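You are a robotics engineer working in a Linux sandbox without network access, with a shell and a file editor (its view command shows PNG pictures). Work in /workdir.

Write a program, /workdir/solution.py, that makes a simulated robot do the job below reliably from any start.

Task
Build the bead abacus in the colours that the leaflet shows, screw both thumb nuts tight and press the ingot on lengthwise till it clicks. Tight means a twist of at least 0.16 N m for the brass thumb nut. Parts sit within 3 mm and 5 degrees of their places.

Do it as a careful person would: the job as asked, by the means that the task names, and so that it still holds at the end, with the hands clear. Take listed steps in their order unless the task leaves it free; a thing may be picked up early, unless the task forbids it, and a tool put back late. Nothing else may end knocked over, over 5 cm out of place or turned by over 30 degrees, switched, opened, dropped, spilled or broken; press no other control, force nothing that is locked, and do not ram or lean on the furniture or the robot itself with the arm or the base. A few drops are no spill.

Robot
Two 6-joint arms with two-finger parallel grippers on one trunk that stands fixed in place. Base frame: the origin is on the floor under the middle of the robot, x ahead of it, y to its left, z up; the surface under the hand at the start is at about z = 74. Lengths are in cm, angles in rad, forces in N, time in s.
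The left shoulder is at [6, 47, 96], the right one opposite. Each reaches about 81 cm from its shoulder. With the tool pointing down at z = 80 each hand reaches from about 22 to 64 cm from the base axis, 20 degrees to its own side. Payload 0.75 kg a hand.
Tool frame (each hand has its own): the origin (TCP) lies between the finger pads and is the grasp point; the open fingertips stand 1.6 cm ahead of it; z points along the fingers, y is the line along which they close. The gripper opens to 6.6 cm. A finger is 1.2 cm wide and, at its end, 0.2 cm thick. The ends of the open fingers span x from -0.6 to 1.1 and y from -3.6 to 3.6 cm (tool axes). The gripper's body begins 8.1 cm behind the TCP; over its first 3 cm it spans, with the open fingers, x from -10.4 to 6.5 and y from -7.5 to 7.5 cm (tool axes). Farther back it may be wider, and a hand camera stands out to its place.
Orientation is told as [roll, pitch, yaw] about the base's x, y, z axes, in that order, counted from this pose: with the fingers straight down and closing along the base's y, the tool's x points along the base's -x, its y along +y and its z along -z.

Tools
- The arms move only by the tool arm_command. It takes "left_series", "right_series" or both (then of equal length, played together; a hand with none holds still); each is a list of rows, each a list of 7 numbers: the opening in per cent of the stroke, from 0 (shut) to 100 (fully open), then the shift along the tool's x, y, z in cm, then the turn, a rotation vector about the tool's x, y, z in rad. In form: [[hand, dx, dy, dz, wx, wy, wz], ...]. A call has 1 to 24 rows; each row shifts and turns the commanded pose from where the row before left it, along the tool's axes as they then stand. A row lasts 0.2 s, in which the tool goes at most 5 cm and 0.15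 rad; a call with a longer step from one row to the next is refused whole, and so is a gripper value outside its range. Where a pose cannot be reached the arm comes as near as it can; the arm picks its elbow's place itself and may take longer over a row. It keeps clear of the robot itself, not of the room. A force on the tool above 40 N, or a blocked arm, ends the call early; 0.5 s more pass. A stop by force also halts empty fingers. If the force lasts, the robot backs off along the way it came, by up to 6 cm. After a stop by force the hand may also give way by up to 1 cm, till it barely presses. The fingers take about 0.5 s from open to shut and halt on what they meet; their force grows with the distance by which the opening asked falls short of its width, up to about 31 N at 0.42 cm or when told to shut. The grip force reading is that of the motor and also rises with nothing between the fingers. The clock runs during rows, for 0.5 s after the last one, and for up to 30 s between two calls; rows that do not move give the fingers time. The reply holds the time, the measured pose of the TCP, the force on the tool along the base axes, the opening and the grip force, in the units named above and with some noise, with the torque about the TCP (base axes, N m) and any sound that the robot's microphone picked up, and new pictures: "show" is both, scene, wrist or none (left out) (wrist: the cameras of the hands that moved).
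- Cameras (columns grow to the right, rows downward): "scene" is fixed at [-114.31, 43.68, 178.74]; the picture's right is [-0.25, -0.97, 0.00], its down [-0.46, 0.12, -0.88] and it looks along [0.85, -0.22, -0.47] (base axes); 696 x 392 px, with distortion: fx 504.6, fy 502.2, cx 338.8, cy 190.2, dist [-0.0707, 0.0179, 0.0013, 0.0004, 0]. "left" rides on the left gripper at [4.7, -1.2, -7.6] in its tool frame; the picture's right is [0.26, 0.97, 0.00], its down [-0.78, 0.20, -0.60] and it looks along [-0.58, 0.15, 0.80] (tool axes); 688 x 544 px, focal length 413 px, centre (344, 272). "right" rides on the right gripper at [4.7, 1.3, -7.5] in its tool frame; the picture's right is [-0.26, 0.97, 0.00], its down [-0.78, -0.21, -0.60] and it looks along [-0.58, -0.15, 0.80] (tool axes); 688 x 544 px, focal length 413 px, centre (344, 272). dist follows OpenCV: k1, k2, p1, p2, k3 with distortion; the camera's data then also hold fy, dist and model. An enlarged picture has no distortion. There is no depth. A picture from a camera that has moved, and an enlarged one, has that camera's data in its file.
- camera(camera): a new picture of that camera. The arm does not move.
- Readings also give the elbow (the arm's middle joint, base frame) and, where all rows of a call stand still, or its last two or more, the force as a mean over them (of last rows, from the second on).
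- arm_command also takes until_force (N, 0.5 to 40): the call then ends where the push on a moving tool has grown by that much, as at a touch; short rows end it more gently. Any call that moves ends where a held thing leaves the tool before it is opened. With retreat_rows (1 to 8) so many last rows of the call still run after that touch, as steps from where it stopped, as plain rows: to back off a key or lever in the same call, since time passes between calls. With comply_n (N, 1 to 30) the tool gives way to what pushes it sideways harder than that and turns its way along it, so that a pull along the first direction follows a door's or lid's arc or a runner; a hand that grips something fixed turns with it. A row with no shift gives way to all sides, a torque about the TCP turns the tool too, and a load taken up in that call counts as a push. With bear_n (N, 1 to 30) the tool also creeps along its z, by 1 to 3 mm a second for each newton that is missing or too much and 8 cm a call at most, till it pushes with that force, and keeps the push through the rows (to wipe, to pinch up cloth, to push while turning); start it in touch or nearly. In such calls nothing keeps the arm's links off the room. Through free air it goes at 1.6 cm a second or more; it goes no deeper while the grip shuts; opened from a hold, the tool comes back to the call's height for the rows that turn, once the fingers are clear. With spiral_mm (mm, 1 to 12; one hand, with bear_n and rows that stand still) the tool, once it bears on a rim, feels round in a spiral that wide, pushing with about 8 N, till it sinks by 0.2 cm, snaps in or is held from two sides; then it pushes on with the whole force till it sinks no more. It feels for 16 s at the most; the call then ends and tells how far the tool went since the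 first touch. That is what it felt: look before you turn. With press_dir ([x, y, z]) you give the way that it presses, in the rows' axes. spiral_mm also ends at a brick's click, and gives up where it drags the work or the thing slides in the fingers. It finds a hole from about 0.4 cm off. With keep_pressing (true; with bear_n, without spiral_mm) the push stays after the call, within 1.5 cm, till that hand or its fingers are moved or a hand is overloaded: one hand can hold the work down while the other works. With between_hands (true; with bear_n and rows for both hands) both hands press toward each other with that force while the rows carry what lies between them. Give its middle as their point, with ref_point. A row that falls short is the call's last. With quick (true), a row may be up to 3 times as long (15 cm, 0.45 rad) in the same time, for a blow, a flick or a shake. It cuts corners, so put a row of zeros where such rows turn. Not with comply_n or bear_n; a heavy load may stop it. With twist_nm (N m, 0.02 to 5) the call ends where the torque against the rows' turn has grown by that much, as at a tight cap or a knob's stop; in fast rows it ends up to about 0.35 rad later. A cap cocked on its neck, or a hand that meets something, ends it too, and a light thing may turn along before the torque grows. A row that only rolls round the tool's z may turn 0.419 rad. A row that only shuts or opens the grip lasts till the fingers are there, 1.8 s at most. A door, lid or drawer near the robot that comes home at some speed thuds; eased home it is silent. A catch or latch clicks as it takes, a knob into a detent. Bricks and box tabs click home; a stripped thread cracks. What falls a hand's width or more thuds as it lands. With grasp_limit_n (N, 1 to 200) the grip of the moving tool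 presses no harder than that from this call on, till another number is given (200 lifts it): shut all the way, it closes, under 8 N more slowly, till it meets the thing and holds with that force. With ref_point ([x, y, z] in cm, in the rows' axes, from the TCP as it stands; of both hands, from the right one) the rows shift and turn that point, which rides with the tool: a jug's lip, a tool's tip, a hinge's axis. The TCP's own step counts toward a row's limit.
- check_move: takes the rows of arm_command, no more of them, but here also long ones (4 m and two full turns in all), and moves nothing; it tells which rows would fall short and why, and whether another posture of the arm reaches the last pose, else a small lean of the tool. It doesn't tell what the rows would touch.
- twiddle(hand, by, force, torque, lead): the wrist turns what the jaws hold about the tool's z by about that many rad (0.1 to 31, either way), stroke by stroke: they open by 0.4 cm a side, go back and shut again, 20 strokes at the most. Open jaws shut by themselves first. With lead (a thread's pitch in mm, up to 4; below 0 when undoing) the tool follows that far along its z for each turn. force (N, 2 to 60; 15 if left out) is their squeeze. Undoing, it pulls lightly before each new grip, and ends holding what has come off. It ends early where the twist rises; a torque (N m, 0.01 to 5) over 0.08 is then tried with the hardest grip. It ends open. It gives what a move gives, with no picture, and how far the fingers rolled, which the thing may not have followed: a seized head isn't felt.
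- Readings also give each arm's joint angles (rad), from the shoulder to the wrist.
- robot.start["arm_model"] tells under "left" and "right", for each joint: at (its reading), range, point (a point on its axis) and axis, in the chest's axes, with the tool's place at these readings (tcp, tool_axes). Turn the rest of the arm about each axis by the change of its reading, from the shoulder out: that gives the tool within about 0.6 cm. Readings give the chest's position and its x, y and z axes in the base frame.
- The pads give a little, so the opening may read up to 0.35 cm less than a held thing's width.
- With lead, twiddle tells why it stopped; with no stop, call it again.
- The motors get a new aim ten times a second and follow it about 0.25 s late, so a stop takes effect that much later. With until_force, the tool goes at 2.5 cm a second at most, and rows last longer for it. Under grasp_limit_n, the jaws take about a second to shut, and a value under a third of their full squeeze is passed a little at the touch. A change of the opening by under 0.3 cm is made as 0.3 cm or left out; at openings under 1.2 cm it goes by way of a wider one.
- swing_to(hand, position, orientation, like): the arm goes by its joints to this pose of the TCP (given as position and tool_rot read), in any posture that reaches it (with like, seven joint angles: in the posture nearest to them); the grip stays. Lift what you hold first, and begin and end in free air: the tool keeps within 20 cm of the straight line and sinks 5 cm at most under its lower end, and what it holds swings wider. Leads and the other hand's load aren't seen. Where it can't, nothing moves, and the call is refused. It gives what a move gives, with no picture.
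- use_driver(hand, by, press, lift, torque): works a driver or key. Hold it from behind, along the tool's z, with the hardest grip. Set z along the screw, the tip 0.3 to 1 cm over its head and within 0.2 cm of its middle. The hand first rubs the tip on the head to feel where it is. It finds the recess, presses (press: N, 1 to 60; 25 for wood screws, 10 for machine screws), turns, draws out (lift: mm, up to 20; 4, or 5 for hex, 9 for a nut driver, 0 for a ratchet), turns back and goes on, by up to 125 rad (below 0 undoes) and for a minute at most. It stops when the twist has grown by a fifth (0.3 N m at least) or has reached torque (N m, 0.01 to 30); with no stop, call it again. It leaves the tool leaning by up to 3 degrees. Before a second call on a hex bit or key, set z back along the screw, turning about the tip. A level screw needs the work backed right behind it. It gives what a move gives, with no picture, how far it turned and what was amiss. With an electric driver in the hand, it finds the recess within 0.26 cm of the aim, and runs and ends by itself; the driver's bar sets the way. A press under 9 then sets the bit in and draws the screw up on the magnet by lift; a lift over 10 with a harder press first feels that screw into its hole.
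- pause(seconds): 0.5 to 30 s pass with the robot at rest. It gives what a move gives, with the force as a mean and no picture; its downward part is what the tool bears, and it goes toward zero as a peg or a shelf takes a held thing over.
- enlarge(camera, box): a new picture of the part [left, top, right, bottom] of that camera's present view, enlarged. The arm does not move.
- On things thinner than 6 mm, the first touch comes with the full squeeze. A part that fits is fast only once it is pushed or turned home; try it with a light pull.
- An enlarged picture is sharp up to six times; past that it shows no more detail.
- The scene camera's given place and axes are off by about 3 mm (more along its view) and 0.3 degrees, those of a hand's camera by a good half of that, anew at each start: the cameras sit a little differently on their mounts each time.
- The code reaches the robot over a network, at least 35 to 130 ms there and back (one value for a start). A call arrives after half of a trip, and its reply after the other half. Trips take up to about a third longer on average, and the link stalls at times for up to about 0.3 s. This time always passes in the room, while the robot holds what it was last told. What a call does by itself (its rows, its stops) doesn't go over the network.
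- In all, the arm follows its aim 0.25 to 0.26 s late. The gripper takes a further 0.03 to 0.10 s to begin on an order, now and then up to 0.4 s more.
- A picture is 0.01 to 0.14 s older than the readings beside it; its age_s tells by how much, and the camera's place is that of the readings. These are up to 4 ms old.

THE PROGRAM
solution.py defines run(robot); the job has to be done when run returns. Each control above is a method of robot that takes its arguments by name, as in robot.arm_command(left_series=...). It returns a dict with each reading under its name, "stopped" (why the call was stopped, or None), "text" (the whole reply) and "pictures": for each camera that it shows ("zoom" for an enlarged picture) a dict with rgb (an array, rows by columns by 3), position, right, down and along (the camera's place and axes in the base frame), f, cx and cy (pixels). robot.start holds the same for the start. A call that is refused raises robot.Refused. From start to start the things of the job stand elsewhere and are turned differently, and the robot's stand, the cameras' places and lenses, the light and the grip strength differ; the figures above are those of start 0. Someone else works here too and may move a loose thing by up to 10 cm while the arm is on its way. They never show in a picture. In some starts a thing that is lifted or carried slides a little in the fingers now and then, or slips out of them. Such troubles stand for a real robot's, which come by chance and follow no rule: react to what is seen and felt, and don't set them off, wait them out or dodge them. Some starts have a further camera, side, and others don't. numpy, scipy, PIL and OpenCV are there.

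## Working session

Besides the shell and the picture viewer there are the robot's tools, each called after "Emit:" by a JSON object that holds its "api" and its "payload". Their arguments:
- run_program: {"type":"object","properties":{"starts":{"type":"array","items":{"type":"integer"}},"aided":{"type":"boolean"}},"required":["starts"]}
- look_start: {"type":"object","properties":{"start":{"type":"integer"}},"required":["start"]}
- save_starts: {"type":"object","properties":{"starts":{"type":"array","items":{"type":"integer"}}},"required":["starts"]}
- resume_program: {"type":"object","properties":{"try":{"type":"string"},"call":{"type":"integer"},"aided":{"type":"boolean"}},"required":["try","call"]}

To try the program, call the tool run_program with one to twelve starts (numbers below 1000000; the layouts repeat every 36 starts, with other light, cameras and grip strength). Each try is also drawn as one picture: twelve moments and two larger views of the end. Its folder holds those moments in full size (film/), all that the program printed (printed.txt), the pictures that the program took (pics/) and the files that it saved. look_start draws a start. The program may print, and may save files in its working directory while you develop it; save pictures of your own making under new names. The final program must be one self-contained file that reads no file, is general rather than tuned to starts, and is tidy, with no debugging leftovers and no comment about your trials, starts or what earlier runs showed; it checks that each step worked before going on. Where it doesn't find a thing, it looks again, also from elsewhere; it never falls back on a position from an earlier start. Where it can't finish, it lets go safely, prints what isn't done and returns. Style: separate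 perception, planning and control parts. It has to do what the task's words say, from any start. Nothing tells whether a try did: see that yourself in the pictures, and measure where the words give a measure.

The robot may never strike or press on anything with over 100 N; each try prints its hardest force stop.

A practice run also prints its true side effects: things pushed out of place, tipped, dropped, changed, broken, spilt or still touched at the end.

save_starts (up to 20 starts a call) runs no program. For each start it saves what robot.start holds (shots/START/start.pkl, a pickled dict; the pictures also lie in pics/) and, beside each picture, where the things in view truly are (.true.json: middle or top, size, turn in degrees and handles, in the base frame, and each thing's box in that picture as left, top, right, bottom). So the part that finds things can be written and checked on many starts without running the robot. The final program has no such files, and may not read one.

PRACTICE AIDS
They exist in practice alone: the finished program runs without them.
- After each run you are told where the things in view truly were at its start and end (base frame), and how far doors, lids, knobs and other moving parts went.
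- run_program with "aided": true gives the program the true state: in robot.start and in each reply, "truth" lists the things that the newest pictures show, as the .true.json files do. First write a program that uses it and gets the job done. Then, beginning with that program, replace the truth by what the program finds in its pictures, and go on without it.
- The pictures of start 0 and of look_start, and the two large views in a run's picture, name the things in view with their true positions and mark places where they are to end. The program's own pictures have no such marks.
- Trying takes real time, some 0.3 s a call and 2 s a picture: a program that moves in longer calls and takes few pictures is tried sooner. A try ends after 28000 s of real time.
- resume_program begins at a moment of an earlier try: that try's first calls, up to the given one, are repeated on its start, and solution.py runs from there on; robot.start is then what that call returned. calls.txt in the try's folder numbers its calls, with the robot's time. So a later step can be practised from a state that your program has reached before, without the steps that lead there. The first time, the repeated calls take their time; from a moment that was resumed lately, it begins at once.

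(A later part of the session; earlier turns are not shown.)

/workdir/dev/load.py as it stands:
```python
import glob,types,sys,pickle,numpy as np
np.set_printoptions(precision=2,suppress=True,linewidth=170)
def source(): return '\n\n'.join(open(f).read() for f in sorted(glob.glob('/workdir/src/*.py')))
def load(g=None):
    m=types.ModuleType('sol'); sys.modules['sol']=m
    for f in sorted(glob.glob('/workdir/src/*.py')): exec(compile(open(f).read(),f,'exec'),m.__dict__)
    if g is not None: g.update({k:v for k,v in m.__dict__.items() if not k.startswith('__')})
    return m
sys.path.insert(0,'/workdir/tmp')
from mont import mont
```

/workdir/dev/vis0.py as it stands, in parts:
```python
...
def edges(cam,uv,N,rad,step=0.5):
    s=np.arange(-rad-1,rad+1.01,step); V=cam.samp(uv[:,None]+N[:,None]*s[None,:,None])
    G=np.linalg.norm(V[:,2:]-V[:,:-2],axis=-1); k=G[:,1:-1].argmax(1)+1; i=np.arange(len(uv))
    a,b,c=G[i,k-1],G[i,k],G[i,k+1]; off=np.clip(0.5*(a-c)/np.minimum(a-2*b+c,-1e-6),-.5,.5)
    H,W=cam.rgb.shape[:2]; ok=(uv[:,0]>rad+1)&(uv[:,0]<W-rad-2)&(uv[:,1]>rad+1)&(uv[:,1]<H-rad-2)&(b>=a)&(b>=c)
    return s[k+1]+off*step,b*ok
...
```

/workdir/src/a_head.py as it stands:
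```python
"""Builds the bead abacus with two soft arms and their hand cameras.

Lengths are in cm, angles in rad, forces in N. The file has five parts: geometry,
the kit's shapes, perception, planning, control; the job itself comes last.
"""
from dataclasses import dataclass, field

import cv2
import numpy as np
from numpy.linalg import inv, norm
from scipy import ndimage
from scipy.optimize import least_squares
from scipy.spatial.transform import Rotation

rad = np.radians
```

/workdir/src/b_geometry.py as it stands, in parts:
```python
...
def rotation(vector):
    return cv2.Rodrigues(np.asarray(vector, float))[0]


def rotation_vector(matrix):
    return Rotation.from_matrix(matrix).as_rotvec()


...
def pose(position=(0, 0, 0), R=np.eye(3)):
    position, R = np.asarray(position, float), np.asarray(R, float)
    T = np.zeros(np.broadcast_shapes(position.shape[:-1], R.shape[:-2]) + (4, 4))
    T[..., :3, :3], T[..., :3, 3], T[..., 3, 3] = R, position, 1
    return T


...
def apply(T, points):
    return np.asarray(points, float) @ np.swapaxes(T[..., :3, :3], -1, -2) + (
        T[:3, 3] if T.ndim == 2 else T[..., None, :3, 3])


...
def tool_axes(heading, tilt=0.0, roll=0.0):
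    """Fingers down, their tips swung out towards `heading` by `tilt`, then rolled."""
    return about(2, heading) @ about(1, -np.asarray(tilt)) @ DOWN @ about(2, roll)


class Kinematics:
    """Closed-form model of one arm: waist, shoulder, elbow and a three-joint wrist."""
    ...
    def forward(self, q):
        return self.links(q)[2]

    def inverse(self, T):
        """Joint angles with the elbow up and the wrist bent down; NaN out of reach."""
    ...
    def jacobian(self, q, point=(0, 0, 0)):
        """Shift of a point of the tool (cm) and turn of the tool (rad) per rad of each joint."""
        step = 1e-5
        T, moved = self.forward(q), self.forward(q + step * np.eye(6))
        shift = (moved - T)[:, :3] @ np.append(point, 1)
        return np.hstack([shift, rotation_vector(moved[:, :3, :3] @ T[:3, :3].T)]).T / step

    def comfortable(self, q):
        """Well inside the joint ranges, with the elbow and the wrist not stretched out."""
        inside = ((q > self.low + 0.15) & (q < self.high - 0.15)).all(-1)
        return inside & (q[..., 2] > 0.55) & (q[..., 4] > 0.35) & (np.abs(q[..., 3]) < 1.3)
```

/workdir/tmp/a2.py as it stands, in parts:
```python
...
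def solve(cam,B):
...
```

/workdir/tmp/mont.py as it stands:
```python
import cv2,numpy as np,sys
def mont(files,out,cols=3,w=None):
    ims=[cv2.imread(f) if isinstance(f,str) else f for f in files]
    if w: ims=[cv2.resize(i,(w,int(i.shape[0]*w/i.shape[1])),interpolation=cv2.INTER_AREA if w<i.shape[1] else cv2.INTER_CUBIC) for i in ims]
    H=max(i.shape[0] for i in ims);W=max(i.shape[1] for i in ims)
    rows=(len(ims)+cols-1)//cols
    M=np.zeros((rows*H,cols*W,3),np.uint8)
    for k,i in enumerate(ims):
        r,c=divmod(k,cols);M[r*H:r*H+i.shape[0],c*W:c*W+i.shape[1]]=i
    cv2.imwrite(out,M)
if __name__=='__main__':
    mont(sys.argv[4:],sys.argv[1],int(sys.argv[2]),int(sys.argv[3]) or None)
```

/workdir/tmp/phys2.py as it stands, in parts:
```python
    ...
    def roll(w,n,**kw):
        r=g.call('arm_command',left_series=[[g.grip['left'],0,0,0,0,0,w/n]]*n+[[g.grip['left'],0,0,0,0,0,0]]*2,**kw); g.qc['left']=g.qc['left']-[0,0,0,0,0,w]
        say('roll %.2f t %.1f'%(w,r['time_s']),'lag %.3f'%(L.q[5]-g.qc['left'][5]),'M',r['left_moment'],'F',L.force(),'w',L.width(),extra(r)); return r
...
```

View /workdir/tmp/m1.png

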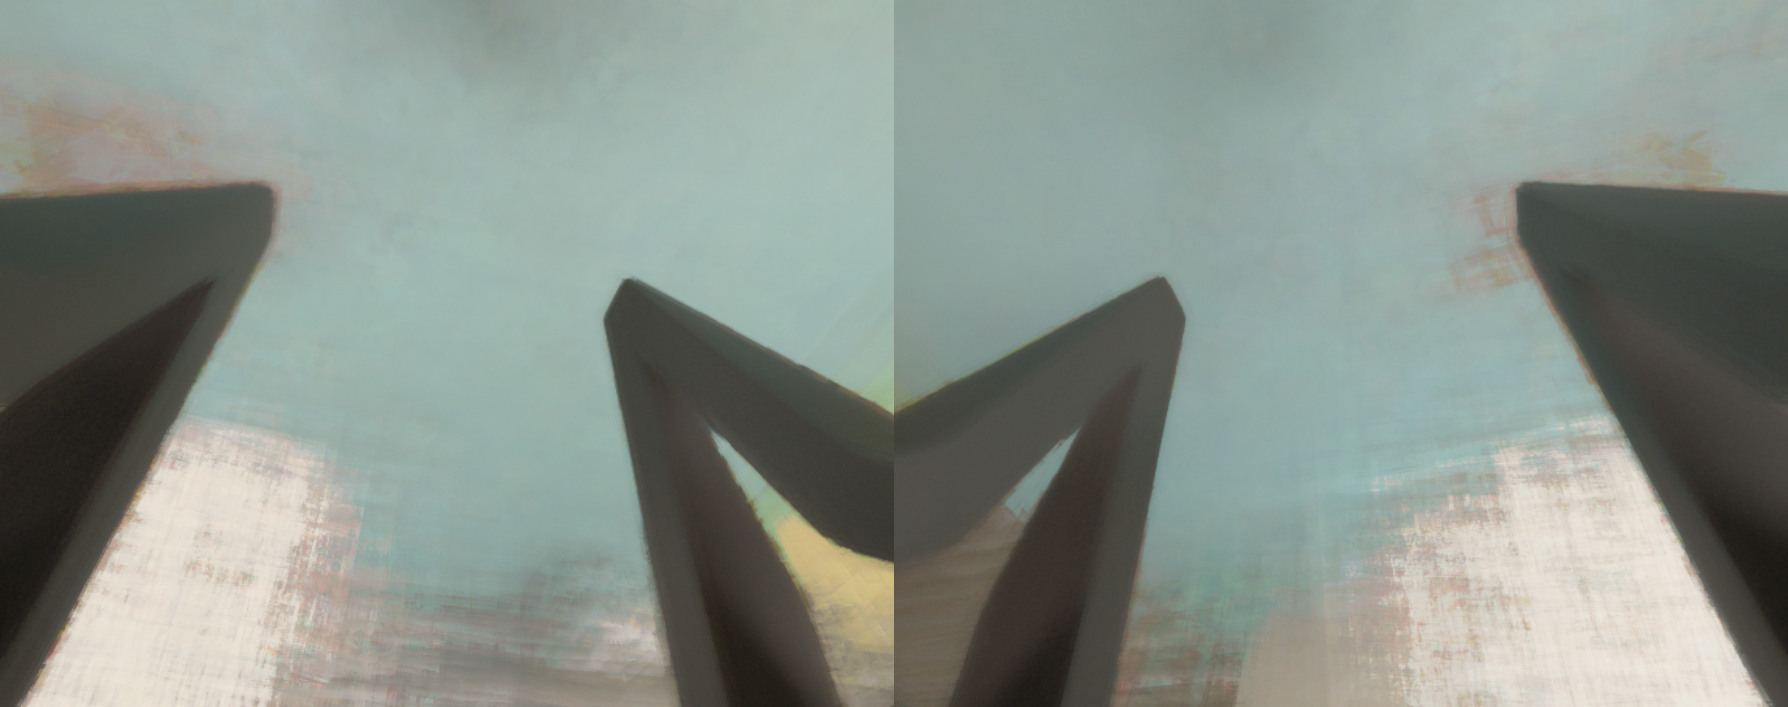

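```bash
cd /workdir; cat > src/c_shapes.py <<'E'
# ---------------------------------------------------------------- the kit's shapes
# Every part has its origin in the middle of its underside and its length along x.


class Solid:
    """A convex body, given by its corners."""

    def __init__(self, corners):
        self.corners = np.asarray(corners, float)
        planes = ConvexHull(self.corners).equations
        self.planes = planes[np.unique(planes.round(3), axis=0, return_index=True)[1]]

    def hides(self, eye, points, margin=0.0):
        """Whether the body, grown by `margin`, lies between the eye and each point."""
        normal = self.planes[:, :3]
        outside = normal @ eye + self.planes[:, 3] - margin
        rate = (points - eye) @ normal.T
        with np.errstate(divide="ignore", invalid="ignore"):
            cut = -outside / rate
        enter = np.where(rate < 0, cut, 0).max(1)
        leave = np.where(rate >= 0, cut, 1).min(1)
        return np.maximum(enter, 0) < np.minimum(leave, 0.995)


@dataclass
class Shape:
    """Convex bodies, and closed lines on upward faces (holes, rims) that show as edges."""
    solids: list
    rims: list = field(default_factory=list)


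def circle(radius, z, x=0.0, count=24):
    angle = np.arange(count) * 2 * np.pi / count
    return np.stack([x + radius * np.cos(angle), radius * np.sin(angle), np.full(count, z)], 1)


def turned(profile, x=0.0, count=24):
    return Solid(np.vstack([circle(radius, z, x, count) for radius, z in profile]))


def rectangle(length, width, z):
    return np.array([[i * length / 2, j * width / 2, z]
                     for i, j in ((1, 1), (-1, 1), (-1, -1), (1, -1))])


def bar_shape(length, width, height, holes):
    top = rectangle(length, width, height)
    return Shape([Solid(np.vstack([rectangle(length, width, 0), top]))],
                 [circle(radius, height, x) for x, radius in holes])


RODS = (-4.4, 0.0, 4.4)
POSTS = (-8.3, 8.3)
PIN_TOP = {-8.3: 17.4, -4.4: 16.4, 0.0: 17.4, 4.4: 16.4, 8.3: 17.4}
FOOT_SIZE = (20.5, 7.5, 2.4)
BEAM_SEAT, RAIL_SEAT, RAIL_TOP = 10.6, 15.2, 16.6
LEAFLET_SIZE = (42.0, 19.3, 26.5)

COLOURS = ("red", "green", "white", "yellow")
BARS = ("beam", "rail")
SIZE = {"nut": (2.3, 2.3, 2.2), "ingot": (4.0, 2.6, 2.4), "foot": FOOT_SIZE,
        "beam": (19.6, 2.7, 1.2), "rail": (20.5, 3.0, 1.4),
        **{colour: (2.8, 2.8, 1.6) for colour in COLOURS}}


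def bead_shape(R=1.39, a=.85, b=1.2, zb=.12, zc=.45, hole=.35):
    side = [(a, 0.0), (b, zb), (R, zc)]
    return Shape([turned(side + [(radius, 1.6 - z) for radius, z in side], count=32)],
                 [circle(hole, 1.45)])


def nut_shape(R=1.14, h=1.35, r1=.98, z1=1.8, r2=.55, z2=2.1):
    return Shape([turned([(R, 0.0), (R, h), (r1, z1), (r2, z2), (0.05, 2.2)])])


def ingot_shape(A=1.97, B=1.3, z0=1.55, dz=.8, r0=.95, r1=1.05, h=1.1):
    rim = circle(1.0, 0.0, count=32)
    rim = rim * [A, B, 0] + (z0 + dz * rim[:, :1] ** 2) * UP
    return Shape([Solid(np.vstack([rim, circle(r1, h)])), turned([(r0, 0.0), (r1, h)])])


def foot_shape(r=.28, tip=.15, cone=.3, rs=.3, rp=.62, rw=1.05):
    base = Solid(np.vstack([rectangle(*FOOT_SIZE[:2], 0), rectangle(*FOOT_SIZE)]))
    solids = [base]
    for x in RODS:
        top = PIN_TOP[x]
        solids.append(turned([(r, FOOT_SIZE[2]), (r, top - cone), (tip, top)], x, 16))
    for x in POSTS:
        top = PIN_TOP[x]
        solids += [turned([(rw, FOOT_SIZE[2]), (rw, BEAM_SEAT)], x),
                   turned([(rp, BEAM_SEAT), (rp, RAIL_SEAT - .15), (rp - .12, RAIL_SEAT)], x),
                   turned([(rs, RAIL_SEAT), (rs, top - 0.2), (tip, top)], x, 16)]
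    return Shape(solids)


SHAPES = {"nut": nut_shape(), "ingot": ingot_shape(), "foot": foot_shape(),
          "beam": bar_shape(*SIZE["beam"], [(x, 0.36) for x in RODS] + [(x, 0.7) for x in POSTS]),
          "rail": bar_shape(*SIZE["rail"], [(x, 0.36) for x in RODS + POSTS]),
          **dict.fromkeys(COLOURS, bead_shape())}


def finger_shape(opening, a=.6, b=.6, z=1.6, t=.2, A=2.2, B=2.2, T=1.8, Ax=2.2):
    """Both fingers in the tool frame."""
    corners = np.array([[a, 0, z], [-b, 0, z], [a, t, z], [-b, t, z], [A, 0, -4], [-B, 0, -4], [Ax, T, -4], [-B, T, -4]]) + [0, opening / 2, 0]
    return Shape([Solid(corners), Solid(corners * [1, -1, 1])])
E
sed -i 's/^from scipy.spatial.transform/from scipy.spatial import ConvexHull\nfrom scipy.spatial.transform/' src/a_head.py
cat > src/d_view.py <<'E'
# ---------------------------------------------------------------- perception: pictures


def camera_frame(picture):
    left, _, right = np.linalg.svd(np.stack([picture[k] for k in ("right", "down", "along")], 1))
    return pose(picture["position"], left @ right)


class View:
    """A picture with the pose of the camera that took it."""

    def __init__(self, picture, frame, blockers=()):
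        self.rgb = cv2.GaussianBlur(picture["rgb"].astype(np.float32), (0, 0), 0.8)
        self.focal = picture["f"]
        self.centre = np.array([picture["cx"], picture["cy"]]) - 0.5
        self.size = np.array(self.rgb.shape[1::-1])
        self.frame = frame
        self.blockers = list(blockers)      # (shape, pose) of what stands in the way

    @property
    def eye(self):
        return self.frame[:3, 3]

    def project(self, points):
        local = (points - self.eye) @ self.frame[:3, :3]
        return local[..., :2] / np.maximum(local[..., 2:], 0.5) * self.focal + self.centre

    def ray(self, pixels):
        flat = (np.asarray(pixels, float) - self.centre) / self.focal
        return np.concatenate([flat, np.ones_like(flat[..., :1])], -1) @ self.frame[:3, :3].T

    def on_level(self, pixels, z):
        ray = self.ray(pixels)
        return self.eye + ray * (z - self.eye[2]) / np.minimum(ray[..., 2:], -1e-3)

    def inside(self, pixels, border=1):
        return ((pixels >= border) & (pixels < self.size - 1 - border)).all(-1)

    def sample(self, image, pixels):
        """Image values at a two-dimensional array of pixel positions."""
        return cv2.remap(image, pixels.astype(np.float32), None, cv2.INTER_LINEAR,
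                         borderMode=cv2.BORDER_REPLICATE)

    def hidden(self, points, bodies, margin=0.1):
        result = np.zeros(len(points), bool)
        for shape, T in bodies:
            back = inv(T)
            eye, local = apply(back, self.eye), apply(back, points)
            for solid in shape.solids:
                result |= solid.hides(eye, local, margin)
        return result


def trace(view, corners, spacing):
    """Evenly spaced points on a closed line, with the line's normals in the picture."""
    pixels = view.project(corners)
    step = np.roll(pixels, -1, 0) - pixels
    length = norm(step, axis=1) + 1e-9
    reach = np.append(0, np.cumsum(length))
    count = int(np.clip(reach[-1] / spacing, 12, 400))
    along = (np.arange(count) + 0.5) * reach[-1] / count
    k = np.searchsorted(reach, along) - 1
    share = (along - reach[k]) / length[k]
    depth = np.maximum((corners - view.eye) @ view.frame[:3, 2], 0.5)
    share = share * depth[k] / (share * depth[k] + (1 - share) * np.roll(depth, -1)[k])
    points = corners[k] + share[:, None] * (np.roll(corners, -1, 0) - corners)[k]
    return points, (step[:, ::-1] * [1, -1] / length[:, None])[k]


def visible_edges(view, shape, T, blockers=(), spacing=4):
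    """Points on the edges of a shape that the view should show, and their normals."""
    lines = [(apply(T, rim), None) for rim in shape.rims]
    for solid in shape.solids:
        corners = apply(T, solid.corners)
        hull = cv2.convexHull(view.project(corners).astype(np.float32), returnPoints=False)
        lines.append((corners[hull.ravel()], solid))
    traces = [trace(view, corners, spacing) for corners, _ in lines]
    points, normals = (np.vstack(column) for column in zip(*traces))
    owner = np.concatenate([[i] * len(t[0]) for i, t in enumerate(traces)])
    keep = view.inside(view.project(points), 4)
    points, normals, owner = points[keep], normals[keep], owner[keep]
    hidden = view.hidden(points, view.blockers + list(blockers))
    back = inv(T)
    eye, local = apply(back, view.eye), apply(back, points)
    for i, (_, solid) in enumerate(lines):
        if solid is not None and len(shape.solids) > 1:
            hidden |= (owner != i) & solid.hides(eye, local)
    return points[~hidden], normals[~hidden]


def find_edges(view, pixels, normals, spread):
    """Along each normal: how far off the likeliest edge lies, and its contrast."""
    offsets = np.arange(-np.ceil(2.5 * spread) - 1.5, np.ceil(2.5 * spread) + 1.6, 0.5)
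    places = pixels[:, None] + normals[:, None] * offsets[:, None]
    side = normals[:, None, ::-1] * [1, -1]
    profile = sum(view.sample(view.rgb, places + shift * side) for shift in (-1.5, 0, 1.5)) / 3
    step = profile[:, 2:] - profile[:, :-2]
    step -= 0.5 * step.mean(-1, keepdims=True)
    contrast = norm(step, axis=-1) / (profile.mean((1, 2))[:, None] + 25)
    before, peak, after = contrast[:, :-2], contrast[:, 1:-1], contrast[:, 2:]
    offsets = offsets[2:-2]
    peak = peak * ((peak >= before) & (peak >= after))
    best = (np.sqrt(peak) * np.exp(-0.25 * (offsets / spread) ** 2)).argmax(1)
    before, peak, after = (a[np.arange(len(best)), best] for a in (before, peak, after))
    bend = np.minimum(before - 2 * peak + after, -1e-6)
    return offsets[best] + np.clip(0.25 * (before - after) / bend, -0.25, 0.25), peak


@dataclass
class Fit:
    pose: np.ndarray
    support: float = 0.0        # share of the expected edges that were found in place
    count: int = 0              # how many edge points were in view


def fit_pose(view, shape, expected, freedom, start=None, blockers=(), spread=5.0):
    """Moves a shape till its edges lie on those of the picture.

    `freedom` gives the likely error of `expected`: three shifts and three turns, base axes.
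    """
    T = expected if start is None else start
    stiffness = 1 / np.maximum(freedom, 1e-4) ** 2
    for spread in np.append(np.geomspace(max(spread, 1.2), 1.2, 5), [1.0, 1.0]):
        points, normals = visible_edges(view, shape, T, blockers)
        if len(points) < 10:
            return Fit(T)
        pixels = view.project(points)
        miss, contrast = find_edges(view, pixels, normals, spread)
        arm = points - T[:3, 3]
        motions = [np.broadcast_to(axis, arm.shape) for axis in np.eye(3)]
        motions += [np.cross(axis, arm) for axis in np.eye(3)]
        slope = np.stack([((view.project(points + 1e-4 * motion) - pixels) * normals).sum(1) / 1e-4
                          for motion in motions], 1)
        drift = np.append(T[:3, 3] - expected[:3, 3],
                          rotation_vector(T[:3, :3] @ expected[:3, :3].T))
        trust = 0.3 * contrast**2 / (contrast**2 + 0.04**2)
        step = np.zeros(6)
        for _ in range(4):
            weight = trust / (1 + ((miss - slope @ step) / spread) ** 2) ** 2
            step = np.linalg.solve((slope.T * weight) @ slope + np.diag(stiffness),
                                   (slope.T * weight) @ miss - stiffness * drift)
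        T = pose(T[:3, 3] + step[:3], rotation(step[3:]) @ T[:3, :3])
    found = (np.abs(miss - slope @ step) < 1.3) & (contrast > 0.03)
    return Fit(T, found.mean(), len(found))
E
cat >> dev/load.py <<'E'
import cv2
def overlay(S,view,items,gamma=.65,crop=None,scale=1,text=''):
    im=(255*(np.clip(view.rgb,0,255)/255)**gamma).astype(np.uint8)[...,::-1].copy(); o=np.zeros(2)
    if crop is not None:
        c,r=crop; M=np.array([[scale,0,r*scale-c[0]*scale],[0,scale,r*scale-c[1]*scale]],float); im=cv2.warpAffine(im,M,(int(2*r*scale),int(2*r*scale)),flags=cv2.INTER_CUBIC); o=M[:,2]
    elif scale!=1: im=cv2.warpAffine(im,np.array([[scale,0,0],[0,scale,0.]]),tuple((view.size*scale).astype(int)))
    for it in items:
        P,N=S.visible_edges(view,it[0],it[1],it[2] if len(it)>2 else ())
        if not len(P): continue
        uv=view.project(P); m,c=S.find_edges(view,uv,N,1.)
        for p,ok in zip(uv*scale+o,(abs(m)<1.3)&(c>.03)): cv2.circle(im,tuple(np.round(p*8).astype(int)),6,(255,80,0) if ok else (255,0,255),-1,cv2.LINE_AA,3)
    cv2.putText(im,text,(3,14),0,.5,(255,255,255),1); return im
def shapefit(S,make,x0,cases,sig=None,iters=6,sp0=3):
    """cases: (view,T,freedom,blockers,args); alternates pose fits with shape steps (joint GN via Schur)"""
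    x=np.array(x0,float); x0=x.copy(); Ts=[c[1] for c in cases]; sig=np.full(len(x),.2) if sig is None else np.array(sig)
    for it in range(iters):
        H=np.diag(1/sig**2); g=-(x-x0)/sig**2; sp=max(1,sp0*.6**it); sup=[]
        for i,(v,T0,fr,bl,args) in enumerate(cases):
            sh=make(*args,*x); f=S.fit_pose(v,sh,T0,fr,start=Ts[i],blockers=bl,spread=sp); T=Ts[i]=f.pose; sup.append(f.support)
            P,N=S.visible_edges(v,sh,T,bl); uv=v.project(P); m,c=S.find_edges(v,uv,N,sp); w=.3*c**2/(c**2+.04**2)/(1+(m/sp)**2)**2
            def verts(s): return np.vstack([q.corners for q in s.solids]+list(s.rims))
            V=S.apply(T,verts(sh)); segs=[]; o=0
            for r in [q.corners for q in sh.solids]:
                h=cv2.convexHull(v.project(V[o:o+len(r)]).astype(np.float32),returnPoints=False).ravel()+o; segs+=list(zip(h,np.roll(h,-1))); o+=len(r)
            for r in sh.rims: h=np.arange(len(r))+o; segs+=list(zip(h,np.roll(h,-1))); o+=len(r)
            a,b=np.array(segs).T; D=V[b]-V[a]; t=np.clip(((P[:,None]-V[a])*D).sum(-1)/((D*D).sum(-1)+1e-12),0,1); k=np.linalg.norm(V[a]+t[...,None]*D-P[:,None],axis=-1).argmin(1); t=t[np.arange(len(P)),k][:,None]; a,b=a[k],b[k]
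            Js=[]
            for j in range(len(x)):
                y=x.copy(); y[j]+=1e-3; dV=S.apply(T,verts(make(*args,*y)))-V; Js.append(((v.project(P+dV[a]*(1-t)+dV[b]*t)-uv)*N).sum(1)/1e-3)
            arm=P-T[:3,3]; Jp=np.stack([((v.project(P+1e-4*mo)-uv)*N).sum(1)/1e-4 for mo in [np.broadcast_to(e,arm.shape) for e in np.eye(3)]+[np.cross(e,arm) for e in np.eye(3)]],1); Js=np.stack(Js,1)
            st=1/np.maximum(fr,1e-4)**2; dr=np.r_[T[:3,3]-T0[:3,3],S.rotation_vector(T[:3,:3]@T0[:3,:3].T)]
            A=(Jp.T*w)@Jp+np.diag(st); B=(Jp.T*w)@Js; gp=(Jp.T*w)@m-st*dr
            H+=(Js.T*w)@Js-B.T@np.linalg.solve(A,B); g+=(Js.T*w)@m-B.T@np.linalg.solve(A,gp)
        x+=np.linalg.solve(H,g)
    print('shape',np.round(x,3).tolist(),'sd',np.round(np.sqrt(np.diag(np.linalg.inv(H))),3).tolist(),'support %.2f'%np.mean(sup)); return x,Ts
MOUNT={'left':([4.712,-1.226,-7.635],[-.5438,-.4184,1.264]),'right':([4.701,1.2635,-7.494],[-.4482,-.5825,1.7589])}
E
cat > tmp/d2.py <<'E'
import sys; sys.path.insert(0,'/workdir/dev')
from load import *; S=load(globals())
cases=[]
for s in range(36):
    st=pickle.load(open(f'shots/{s}/start.pkl','rb'))
    for h in ('left','right'): cases.append((View(st['pictures'][h],pose(MOUNT[h][0],rotation(MOUNT[h][1]))),np.eye(4),np.array([.2,.2,.2,.003,.003,.003]),(),(6.6,)))
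x,Ts=shapefit(S,finger_shape,[.6,.6,1.6,.2,2.2,2.2,1.8,2.2],cases,sig=[.3,.3,.3,.2,1,1,1,1],iters=7,sp0=14)
D=np.array([np.r_[T[:3,3],np.degrees(rotation_vector(T[:3,:3]))] for T in Ts]); 
for k in (0,1): print(D[k::2].mean(0),D[k::2].std(0),abs(D[k::2]).max(0))
ims=[overlay(S,cases[i][0],[(finger_shape(6.6,*x),Ts[i])]) for i in (0,1,10,11)]
mont(ims,'tmp/m1.png',2)
E
time python3 tmp/d2.py
```

```text
shape [0.853, -0.028, 1.826, 0.079, 2.2, 1.796, 1.585, 2.307] sd [0.024, 0.024, 0.006, 0.018, 1.0, 0.024, 0.006, 0.024] support 0.47
[-0.01 -0.02 -0.27 -0.18 -0.01  0.22] [0.1  0.1  0.13 0.07 0.04 0.13] [0.27 0.25 0.56 0.35 0.1  0.56]
[ 0.02  0.09 -0.21  0.21 -0.01 -0.26] [0.1  0.09 0.11 0.07 0.05 0.11] [0.22 0.29 0.38 0.37 0.12 0.58]
real	0m12.017s
user	0m11.663s
sys	0m0.440s
```

```bash
cd /workdir; python3 - <<'E'
s=open('src/c_shapes.py').read()
i=s.index('def finger_shape')
s=s[:i]+'''def finger_shape(opening, a=.6, b=.6, z=1.6, t=.2, B=2.2, T=1.8, Ax=2.2, g=0., G=0., z2=1.6):
    """Both fingers in the tool frame."""
    corners = np.array([[a, g, z], [-b, g, z2], [a, t, z], [-b, t, z2-.3], [Ax, G, -4], [-B, G, -4], [Ax, T, -4], [-B, T, -4]]) + [0, opening / 2, 0]
    return Shape([Solid(corners), Solid(corners * [1, -1, 1])])
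'''
open('src/c_shapes.py','w').write(s)
s=open('tmp/d2.py').read()
s=s.replace("[.6,.6,1.6,.2,2.2,2.2,1.8,2.2],cases,sig=[.3,.3,.3,.2,1,1,1,1],iters=7,sp0=14","[.8,.2,1.8,.2,2.0,1.8,2.2,0,0,1.8],cases,sig=[.3,.3,.3,.2,1,1,1,.3,.3,.3],iters=9,sp0=14").replace("[.2,.2,.2,.003,.003,.003]","[.1,.1,.15,.003,.003,.003]")
s=s.replace("for i in (0,1,10,11)]","for i in (0,1)]+[overlay(S,cases[i][0],[(finger_shape(6.6,*x),Ts[i])],crop=(c,43),scale=4) for i,c in ((0,(195,160)),(0,(480,240)),(1,(208,240)),(1,(493,160)))]; ims=ims[:2]+[np.hstack(ims[2:4]),np.hstack(ims[4:])]")
open('tmp/d2.py','w').write(s)
E
python3 tmp/d2.py
```

```text
shape [0.482, 0.594, 2.536, 0.504, 2.814, 2.666, 1.984, 0.3, 0.876, 2.53] sd [0.023, 0.028, 0.035, 0.021, 0.035, 0.027, 0.017, 0.017, 0.018, 0.035] support 0.82
[-0.01  0.13 -0.18 -0.2  -0.08  0.09] [0.12 0.12 0.15 0.09 0.07 0.13] [0.31 0.38 0.52 0.34 0.24 0.28]
[ 0.   -0.07 -0.07  0.21 -0.09 -0.16] [0.13 0.1  0.14 0.1  0.06 0.11] [0.43 0.3  0.44 0.35 0.19 0.35]
```

View /workdir/tmp/m1.png

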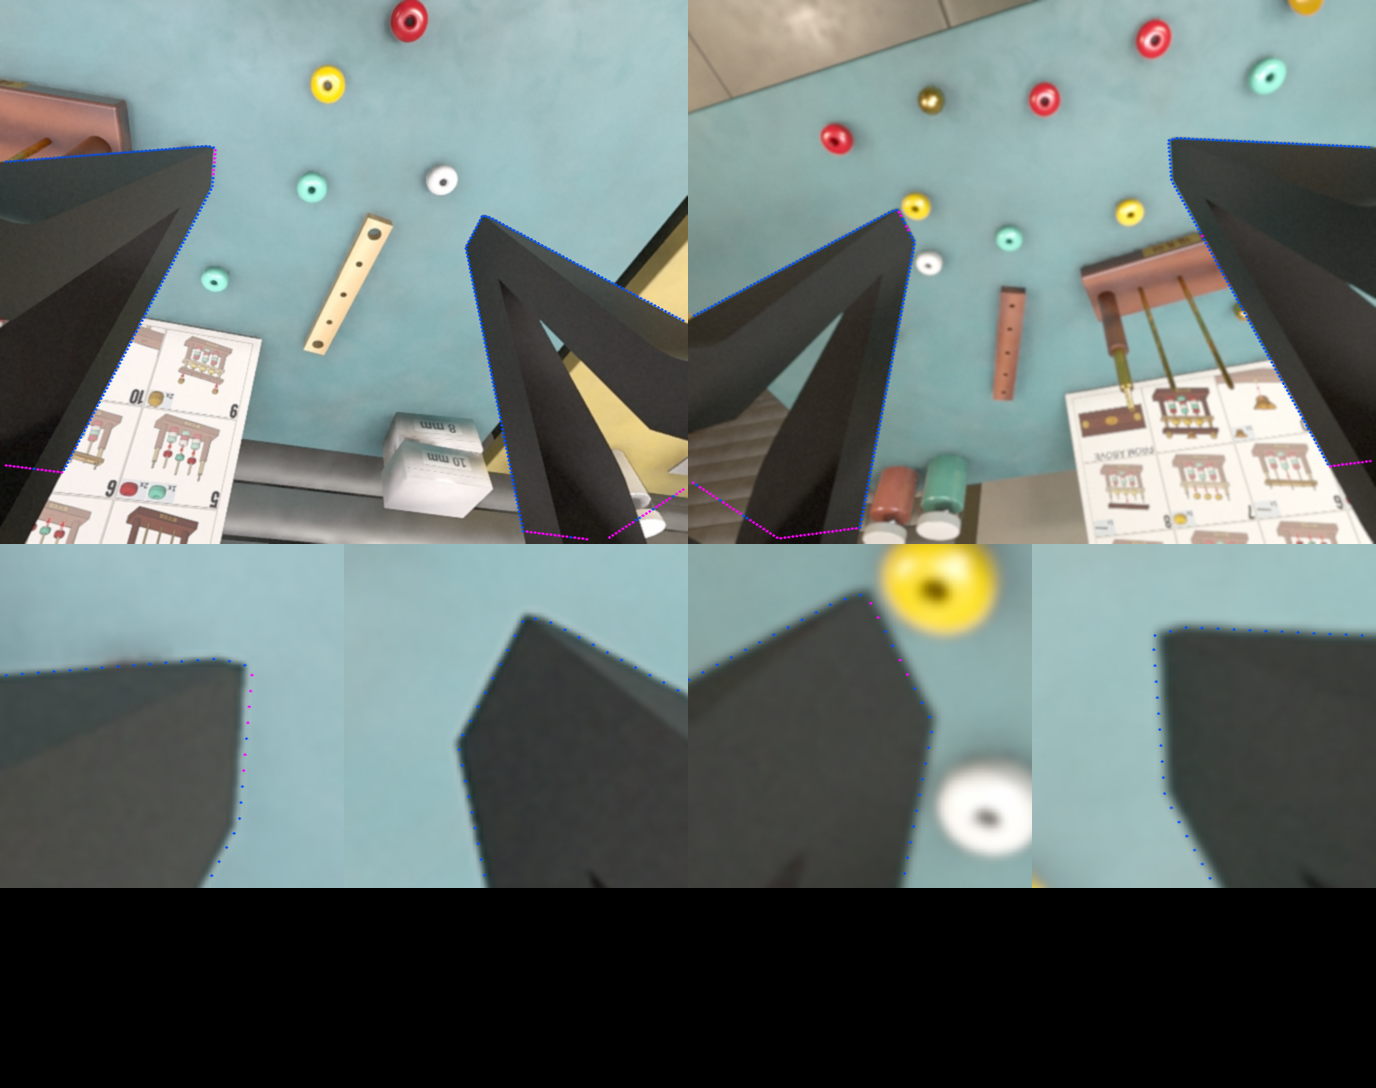

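```bash
cd /workdir; cat > tmp/d2.py <<'E'
import sys; sys.path.insert(0,'/workdir/dev')
from load import *; S=load(globals())
def fs(op,*x):
    c=np.array([x[0:3],x[3:6],x[6:9],[x[9],x[10],-5.5],[x[11],x[12],-5.5],[x[9],2.5,-5.5],[x[11],.5,-5.5]])+[0,op/2,0]
    return Shape([Solid(c),Solid(c*[1,-1,1])])
cases=[]; fr=np.array([.1,.1,.15,.003,.003,.003]); M={h:pose(MOUNT[h][0],rotation(MOUNT[h][1])) for h in MOUNT}
for s in range(36):
    st=pickle.load(open(f'shots/{s}/start.pkl','rb'))
    for h in ('left','right'): cases.append((View(st['pictures'][h],M[h]),np.eye(4),fr,(),(6.6,)))
n0=len(cases); info=[]
for d in ('007_start4','007_start23'):
    L=pickle.load(open(f'runs/{d}/log.pkl','rb')); w={}; seen=set()
    for i,e in enumerate(L):
        for h in M:
            w[h]=e[2].get(h+'_gripper_width',w.get(h))
            if h in e[2]['pictures'] and w[h]>2 and (h,round(w[h])) not in seen:
                p=dict(e[2]['pictures'][h]); p['rgb']=cv2.imread(f'runs/{d}/im{i:04d}_{h}.png')[...,::-1]; seen.add((h,round(w[h]))); cases.append((View(p,M[h]),np.eye(4),fr,(),(w[h],))); info.append((d,h,w[h]))
x,Ts=shapefit(S,fs,[.6,0,1.7, -.4,0,1.7, .6,.25,1.7, -2.9,.3, 2.6,2.2],cases,sig=[.3]*9+[1]*4,iters=14,sp0=14)
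D=np.array([np.r_[T[:3,3],np.degrees(rotation_vector(T[:3,:3]))] for T in Ts]); 
for k in (0,1): print(D[k:n0:2].mean(0),D[k:n0:2].std(0))
for a,b in zip(info,D[n0:]): print(a,b)
ims=[overlay(S,cases[i][0],[(fs(*cases[i][4],*x),Ts[i])]) for i in (n0+2,n0+3)]
z=[overlay(S,cases[i][0],[(fs(6.6,*x),Ts[i])],crop=(c,43),scale=4) for i,c in ((0,(195,160)),(0,(480,240)),(1,(208,240)),(1,(493,160)))]
cv2.imwrite('tmp/m1.png',np.vstack([np.hstack(ims),np.hstack(z)]))
E
python3 tmp/d2.py
```

```text
shape [0.847, -0.015, 1.532, -0.149, -0.017, 1.534, 0.756, 0.195, 1.755, -2.707, 0.696, 2.236, 3.291] sd [0.016, 0.007, 0.03, 0.014, 0.006, 0.027, 0.018, 0.017, 0.049, 0.021, 0.008, 0.015, 0.034] support 0.99
[ 0.01  0.02 -0.06  0.03  0.02  0.01] [0.12 0.12 0.17 0.08 0.05 0.09]
[ 0.01  0.04  0.09 -0.03  0.01 -0.06] [0.13 0.1  0.15 0.07 0.06 0.09]
('007_start4', 'left', 6.59) [-0.11  0.24 -0.33  0.02 -0.06 -0.07]
('007_start4', 'left', 4.6) [-0.11  0.24 -0.34  0.02 -0.09 -0.09]
('007_start4', 'left', 3.59) [-0.09  0.23 -0.39  0.01 -0.06 -0.11]
('007_start4', 'left', 2.9) [-0.1   0.23 -0.38  0.02 -0.08 -0.12]
('007_start4', 'left', 2.39) [-0.07  0.22 -0.45  0.03 -0.08 -0.12]
('007_start4', 'right', 6.59) [-0.01 -0.05  0.22 -0.07  0.   -0.12]
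('007_start4', 'right', 4.6) [-0.01 -0.05  0.21 -0.05 -0.   -0.09]
('007_start4', 'right', 3.59) [ 0.01 -0.05  0.16 -0.03 -0.01 -0.06]
('007_start4', 'right', 2.9) [ 0.01 -0.05  0.16 -0.02 -0.03 -0.03]
('007_start4', 'right', 2.39) [ 0.04 -0.04  0.08 -0.01 -0.04 -0.  ]
('007_start23', 'left', 6.6) [-0.26  0.21  0.23  0.04 -0.01 -0.02]
('007_start23', 'left', 4.59) [-0.25  0.2   0.18  0.03 -0.01 -0.04]
('007_start23', 'left', 3.6) [-0.25  0.2   0.18  0.03 -0.03 -0.06]
('007_start23', 'left', 2.9) [-0.24  0.2   0.15  0.02 -0.04 -0.07]
('007_start23', 'left', 2.41) [-0.25  0.2   0.17  0.03 -0.05 -0.08]
('007_start23', 'right', 6.6) [ 0.19  0.11 -0.15  0.06 -0.05 -0.15]
('007_start23', 'right', 4.59) [ 0.21  0.12 -0.19  0.08 -0.08 -0.13]
('007_start23', 'right', 3.6) [ 0.2   0.12 -0.19  0.08 -0.06 -0.11]
('007_start23', 'right', 2.9) [ 0.21  0.12 -0.21  0.09 -0.07 -0.08]
('007_start23', 'right', 2.41) [ 0.19  0.11 -0.18  0.1  -0.08 -0.06]
```

```bash
cd /workdir; python3 - <<'E'
s=open('src/c_shapes.py').read()
i=s.index('def finger_shape')
s=s[:i]+'''def finger_shape(opening):
    """Both fingers in the tool frame."""
    corners = np.array([[0.85, -0.015, 1.53], [-0.15, -0.015, 1.53], [0.756, 0.195, 1.755],
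                        [-2.707, 0.696, -5.5], [-2.707, 2.5, -5.5],
                        [2.236, 3.291, -5.5], [2.236, 0.5, -5.5]]) + [0, opening / 2, 0]
    return Shape([Solid(corners), Solid(corners * [1, -1, 1])])
'''
open('src/c_shapes.py','w').write(s)
E
cat > tmp/d3.py <<'E'
import sys; sys.path.insert(0,'/workdir/dev')
from load import *; S=load(globals())
st=pickle.load(open('shots/0/start.pkl','rb')); K=Kinematics(st,'left'); M=pose(MOUNT['left'][0],rotation(MOUNT['left'][1]))
v=View(st['pictures']['left'],M); mask=np.ones((544,688),np.uint8)
for so in finger_shape(6.6).solids: cv2.fillConvexPoly(mask,cv2.convexHull(v.project(so.corners).astype(np.int32)),0)
mask=cv2.erode(np.pad(mask,1),np.ones((41,41)))[1:-1,1:-1]>0
X,Y=np.meshgrid(np.arange(19,71,3.),np.arange(-57,58,3.),indexing='ij'); G=np.stack([X,Y,X*0+75],-1).reshape(-1,3)
W=((np.hypot(G[:,0]-6,abs(G[:,1])-47)<74)&~((G[:,0]>62)&(abs(G[:,1])<20))).astype(float)
rng=np.random.default_rng(int(sys.argv[1])); B=G[rng.choice(len(G),45,p=W*(abs(G[:,1])<42)/(W*(abs(G[:,1])<42)).sum())]
work=[K.inverse(pose(p,tool_axes(rad(h),rad(t)))) for p,h,t in (([29,0,93],-60,10),([29,8,93],-60,0),([40,30,76],-25,10),([55,15,76],-30,25),([28,25,76],-45,10))]
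Jw=np.vstack([K.jacobian(q)*np.array([1,1,1.5,12,12,5])[:,None] for q in work])
def info(p):
    T=pose(p[:3],tool_axes(rad(p[3]),rad(p[4]),rad(p[5]))); q=K.inverse(T)
    if not K.comfortable(q) or p[2]<104 or p[2]>116 or abs(q[3])>.7 or abs(q[5])>1.8 or q[4]>1.95 or p[0]<24 or p[1]<8 or q[2]<.7: return None
    v.frame=T@M
    def see(P):
        uv=v.project(P); d=P-v.eye; D=np.linalg.norm(d,axis=1); i=np.clip(uv,0,[687,543]).astype(int)
        return (v.inside(uv)&mask[i[:,1],i[:,0]]&(d@v.frame[:3,2]>1))*np.clip((-d[:,2]/D-.55)/.2,0,1)*np.clip((70-D)/20,0,1)
    c=see(G); w=see(B); base=v.on_level(v.project(B),75); uv=v.project(B); Jq=[]
    for k in range(6):
        v.frame=K.forward(q+np.eye(6)[k]*1e-5)@M; Jq.append((v.on_level(uv,75)-base)[:,:2]/1e-5)
    return q,c.reshape(X.shape),w,np.stack(Jq,-1)*(w>0)[:,None,None]
def cost(I):
    n=sum(i[1] for i in I); n=n+n[:,::-1]; cov=(W*np.exp(-.9*n.ravel())).sum()/W.sum()
    w=np.array([i[2] for i in I])/.08**2*.3; Jq=np.array([i[3] for i in I]); A=np.einsum('vb,vbik,vbil->kl',w,Jq,Jq); Bm=np.einsum('vb,vbik->bik',w,Jq); A-=np.einsum('bik,bil,b->kl',Bm,Bm,1/(w.sum(0)+1e-6))
    C=np.linalg.inv(A+np.eye(6)/.03**2); C=C[1:,1:]; e=np.sqrt(np.trace(Jw[:,1:]@C@Jw[:,1:].T)/len(work))
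    tr=sum(abs(a[0]-b[0]).max() for a,b in zip(I,I[1:]))
    return cov*4+e+.012*tr,cov,e,tr,n
P=[];I=[]
while len(P)<6:
    p=rng.uniform([24,8,104,-120,-30,-40],[50,55,116,60,20,40]); i=info(p)
    if i: P.append(p); I.append(i)
best=cost(I)[0]
for it in range(9000):
    k=rng.integers(6); p=P[k]+rng.normal(size=6)*[3,3,2,15,6,15]*rng.choice([.3,1,3]); p=np.round(p); i=info(p)
    if not i: continue
    I2=I.copy(); I2[k]=i; P2=P.copy(); P2[k]=p
    if rng.random()<.1: a,b=rng.integers(6,size=2); I2[a],I2[b]=I2[b],I2[a]; P2[a],P2[b]=P2[b],P2[a]
    c=cost(I2)[0]
    if c<best+.01*(1-it/8000)*rng.random(): best=c; I=I2; P=P2
c=cost(I); print(c[:4]); 
for p,i in zip(P,I): print(p.astype(int).tolist(),i[0])
for r in c[4][::-2]: print(''.join(str(min(9,int(x))) for x in r[::-1]))
E
(python3 tmp/d3.py 1 > tmp/o1.txt &  python3 tmp/d3.py 2 > tmp/o2.txt; wait); cat tmp/o1.txt tmp/o2.txt
```

```text
(np.float64(0.3767491173808072), np.float64(0.05301169972153883), np.float64(0.12709336058540557), np.float64(3.1340798257705256))
[51, 47, 107, -69, -22, 22] [ 0.15  0.46  0.93 -0.36  1.92 -1.54]
[36, 32, 110, -100, -27, -8] [ 0.7   0.04  1.46 -0.42  1.86 -0.98]
[30, 42, 109, -127, -29, -19] [ 0.61 -0.45  1.99 -0.51  1.58 -1.28]
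[38, 49, 106, -18, -24, 11] [ 0.01  0.13  1.47 -0.13  1.95 -0.52]
[32, 38, 108, 30, -24, 43] [ 0.15 -0.08  1.66  0.27  1.89 -0.04]
[29, 14, 107, 31, -22, 34] [0.78 0.19 1.34 0.37 1.7  0.76]
223222221101111100000001111101122222322
233333333333222111111111222333333333332
233444323333443222222222344333323444332
223455544455444323333323444554445554322
334445555544444333434333444445555544433
333445554444443333343333344444455544333
444334333333433333333333334333333433444
344334533332433445343544334233335433443
222133334443333334444433333344433331222
(np.float64(0.3390113008594234), np.float64(0.048554381393580724), np.float64(0.09800682830864835), np.float64(3.89891224803768))
[55, 30, 113, 106, -40, 15] [0.1  0.37 0.98 0.64 1.5  1.74]
[29, 16, 106, -8, -19, 6] [0.83 0.26 1.26 0.22 1.87 0.62]
[33, 38, 108, 19, -25, 34] [ 0.18 -0.01  1.58  0.22  1.95 -0.04]
[24, 36, 108, -72, -22, 0] [ 0.73 -0.29  1.86 -0.2   1.9  -0.56]
[51, 45, 104, -75, -25, 25] [ 0.21  0.45  1.07 -0.4   1.81 -1.59]
[37, 39, 111, -105, -27, 1] [ 0.53 -0.09  1.58 -0.46  1.76 -1.38]
222332221111111111101111111111122233222
222322212223333222121222333322212223222
233433333333344322232223443333333334332
233344433555555432444234555555334443332
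233344444566555433343334555665444443332
334333454455533433333334335554454333433
443324434455434433222334434554434423344
344333344444334332222233433444443333443
234333333344344444444444443443333333432
```

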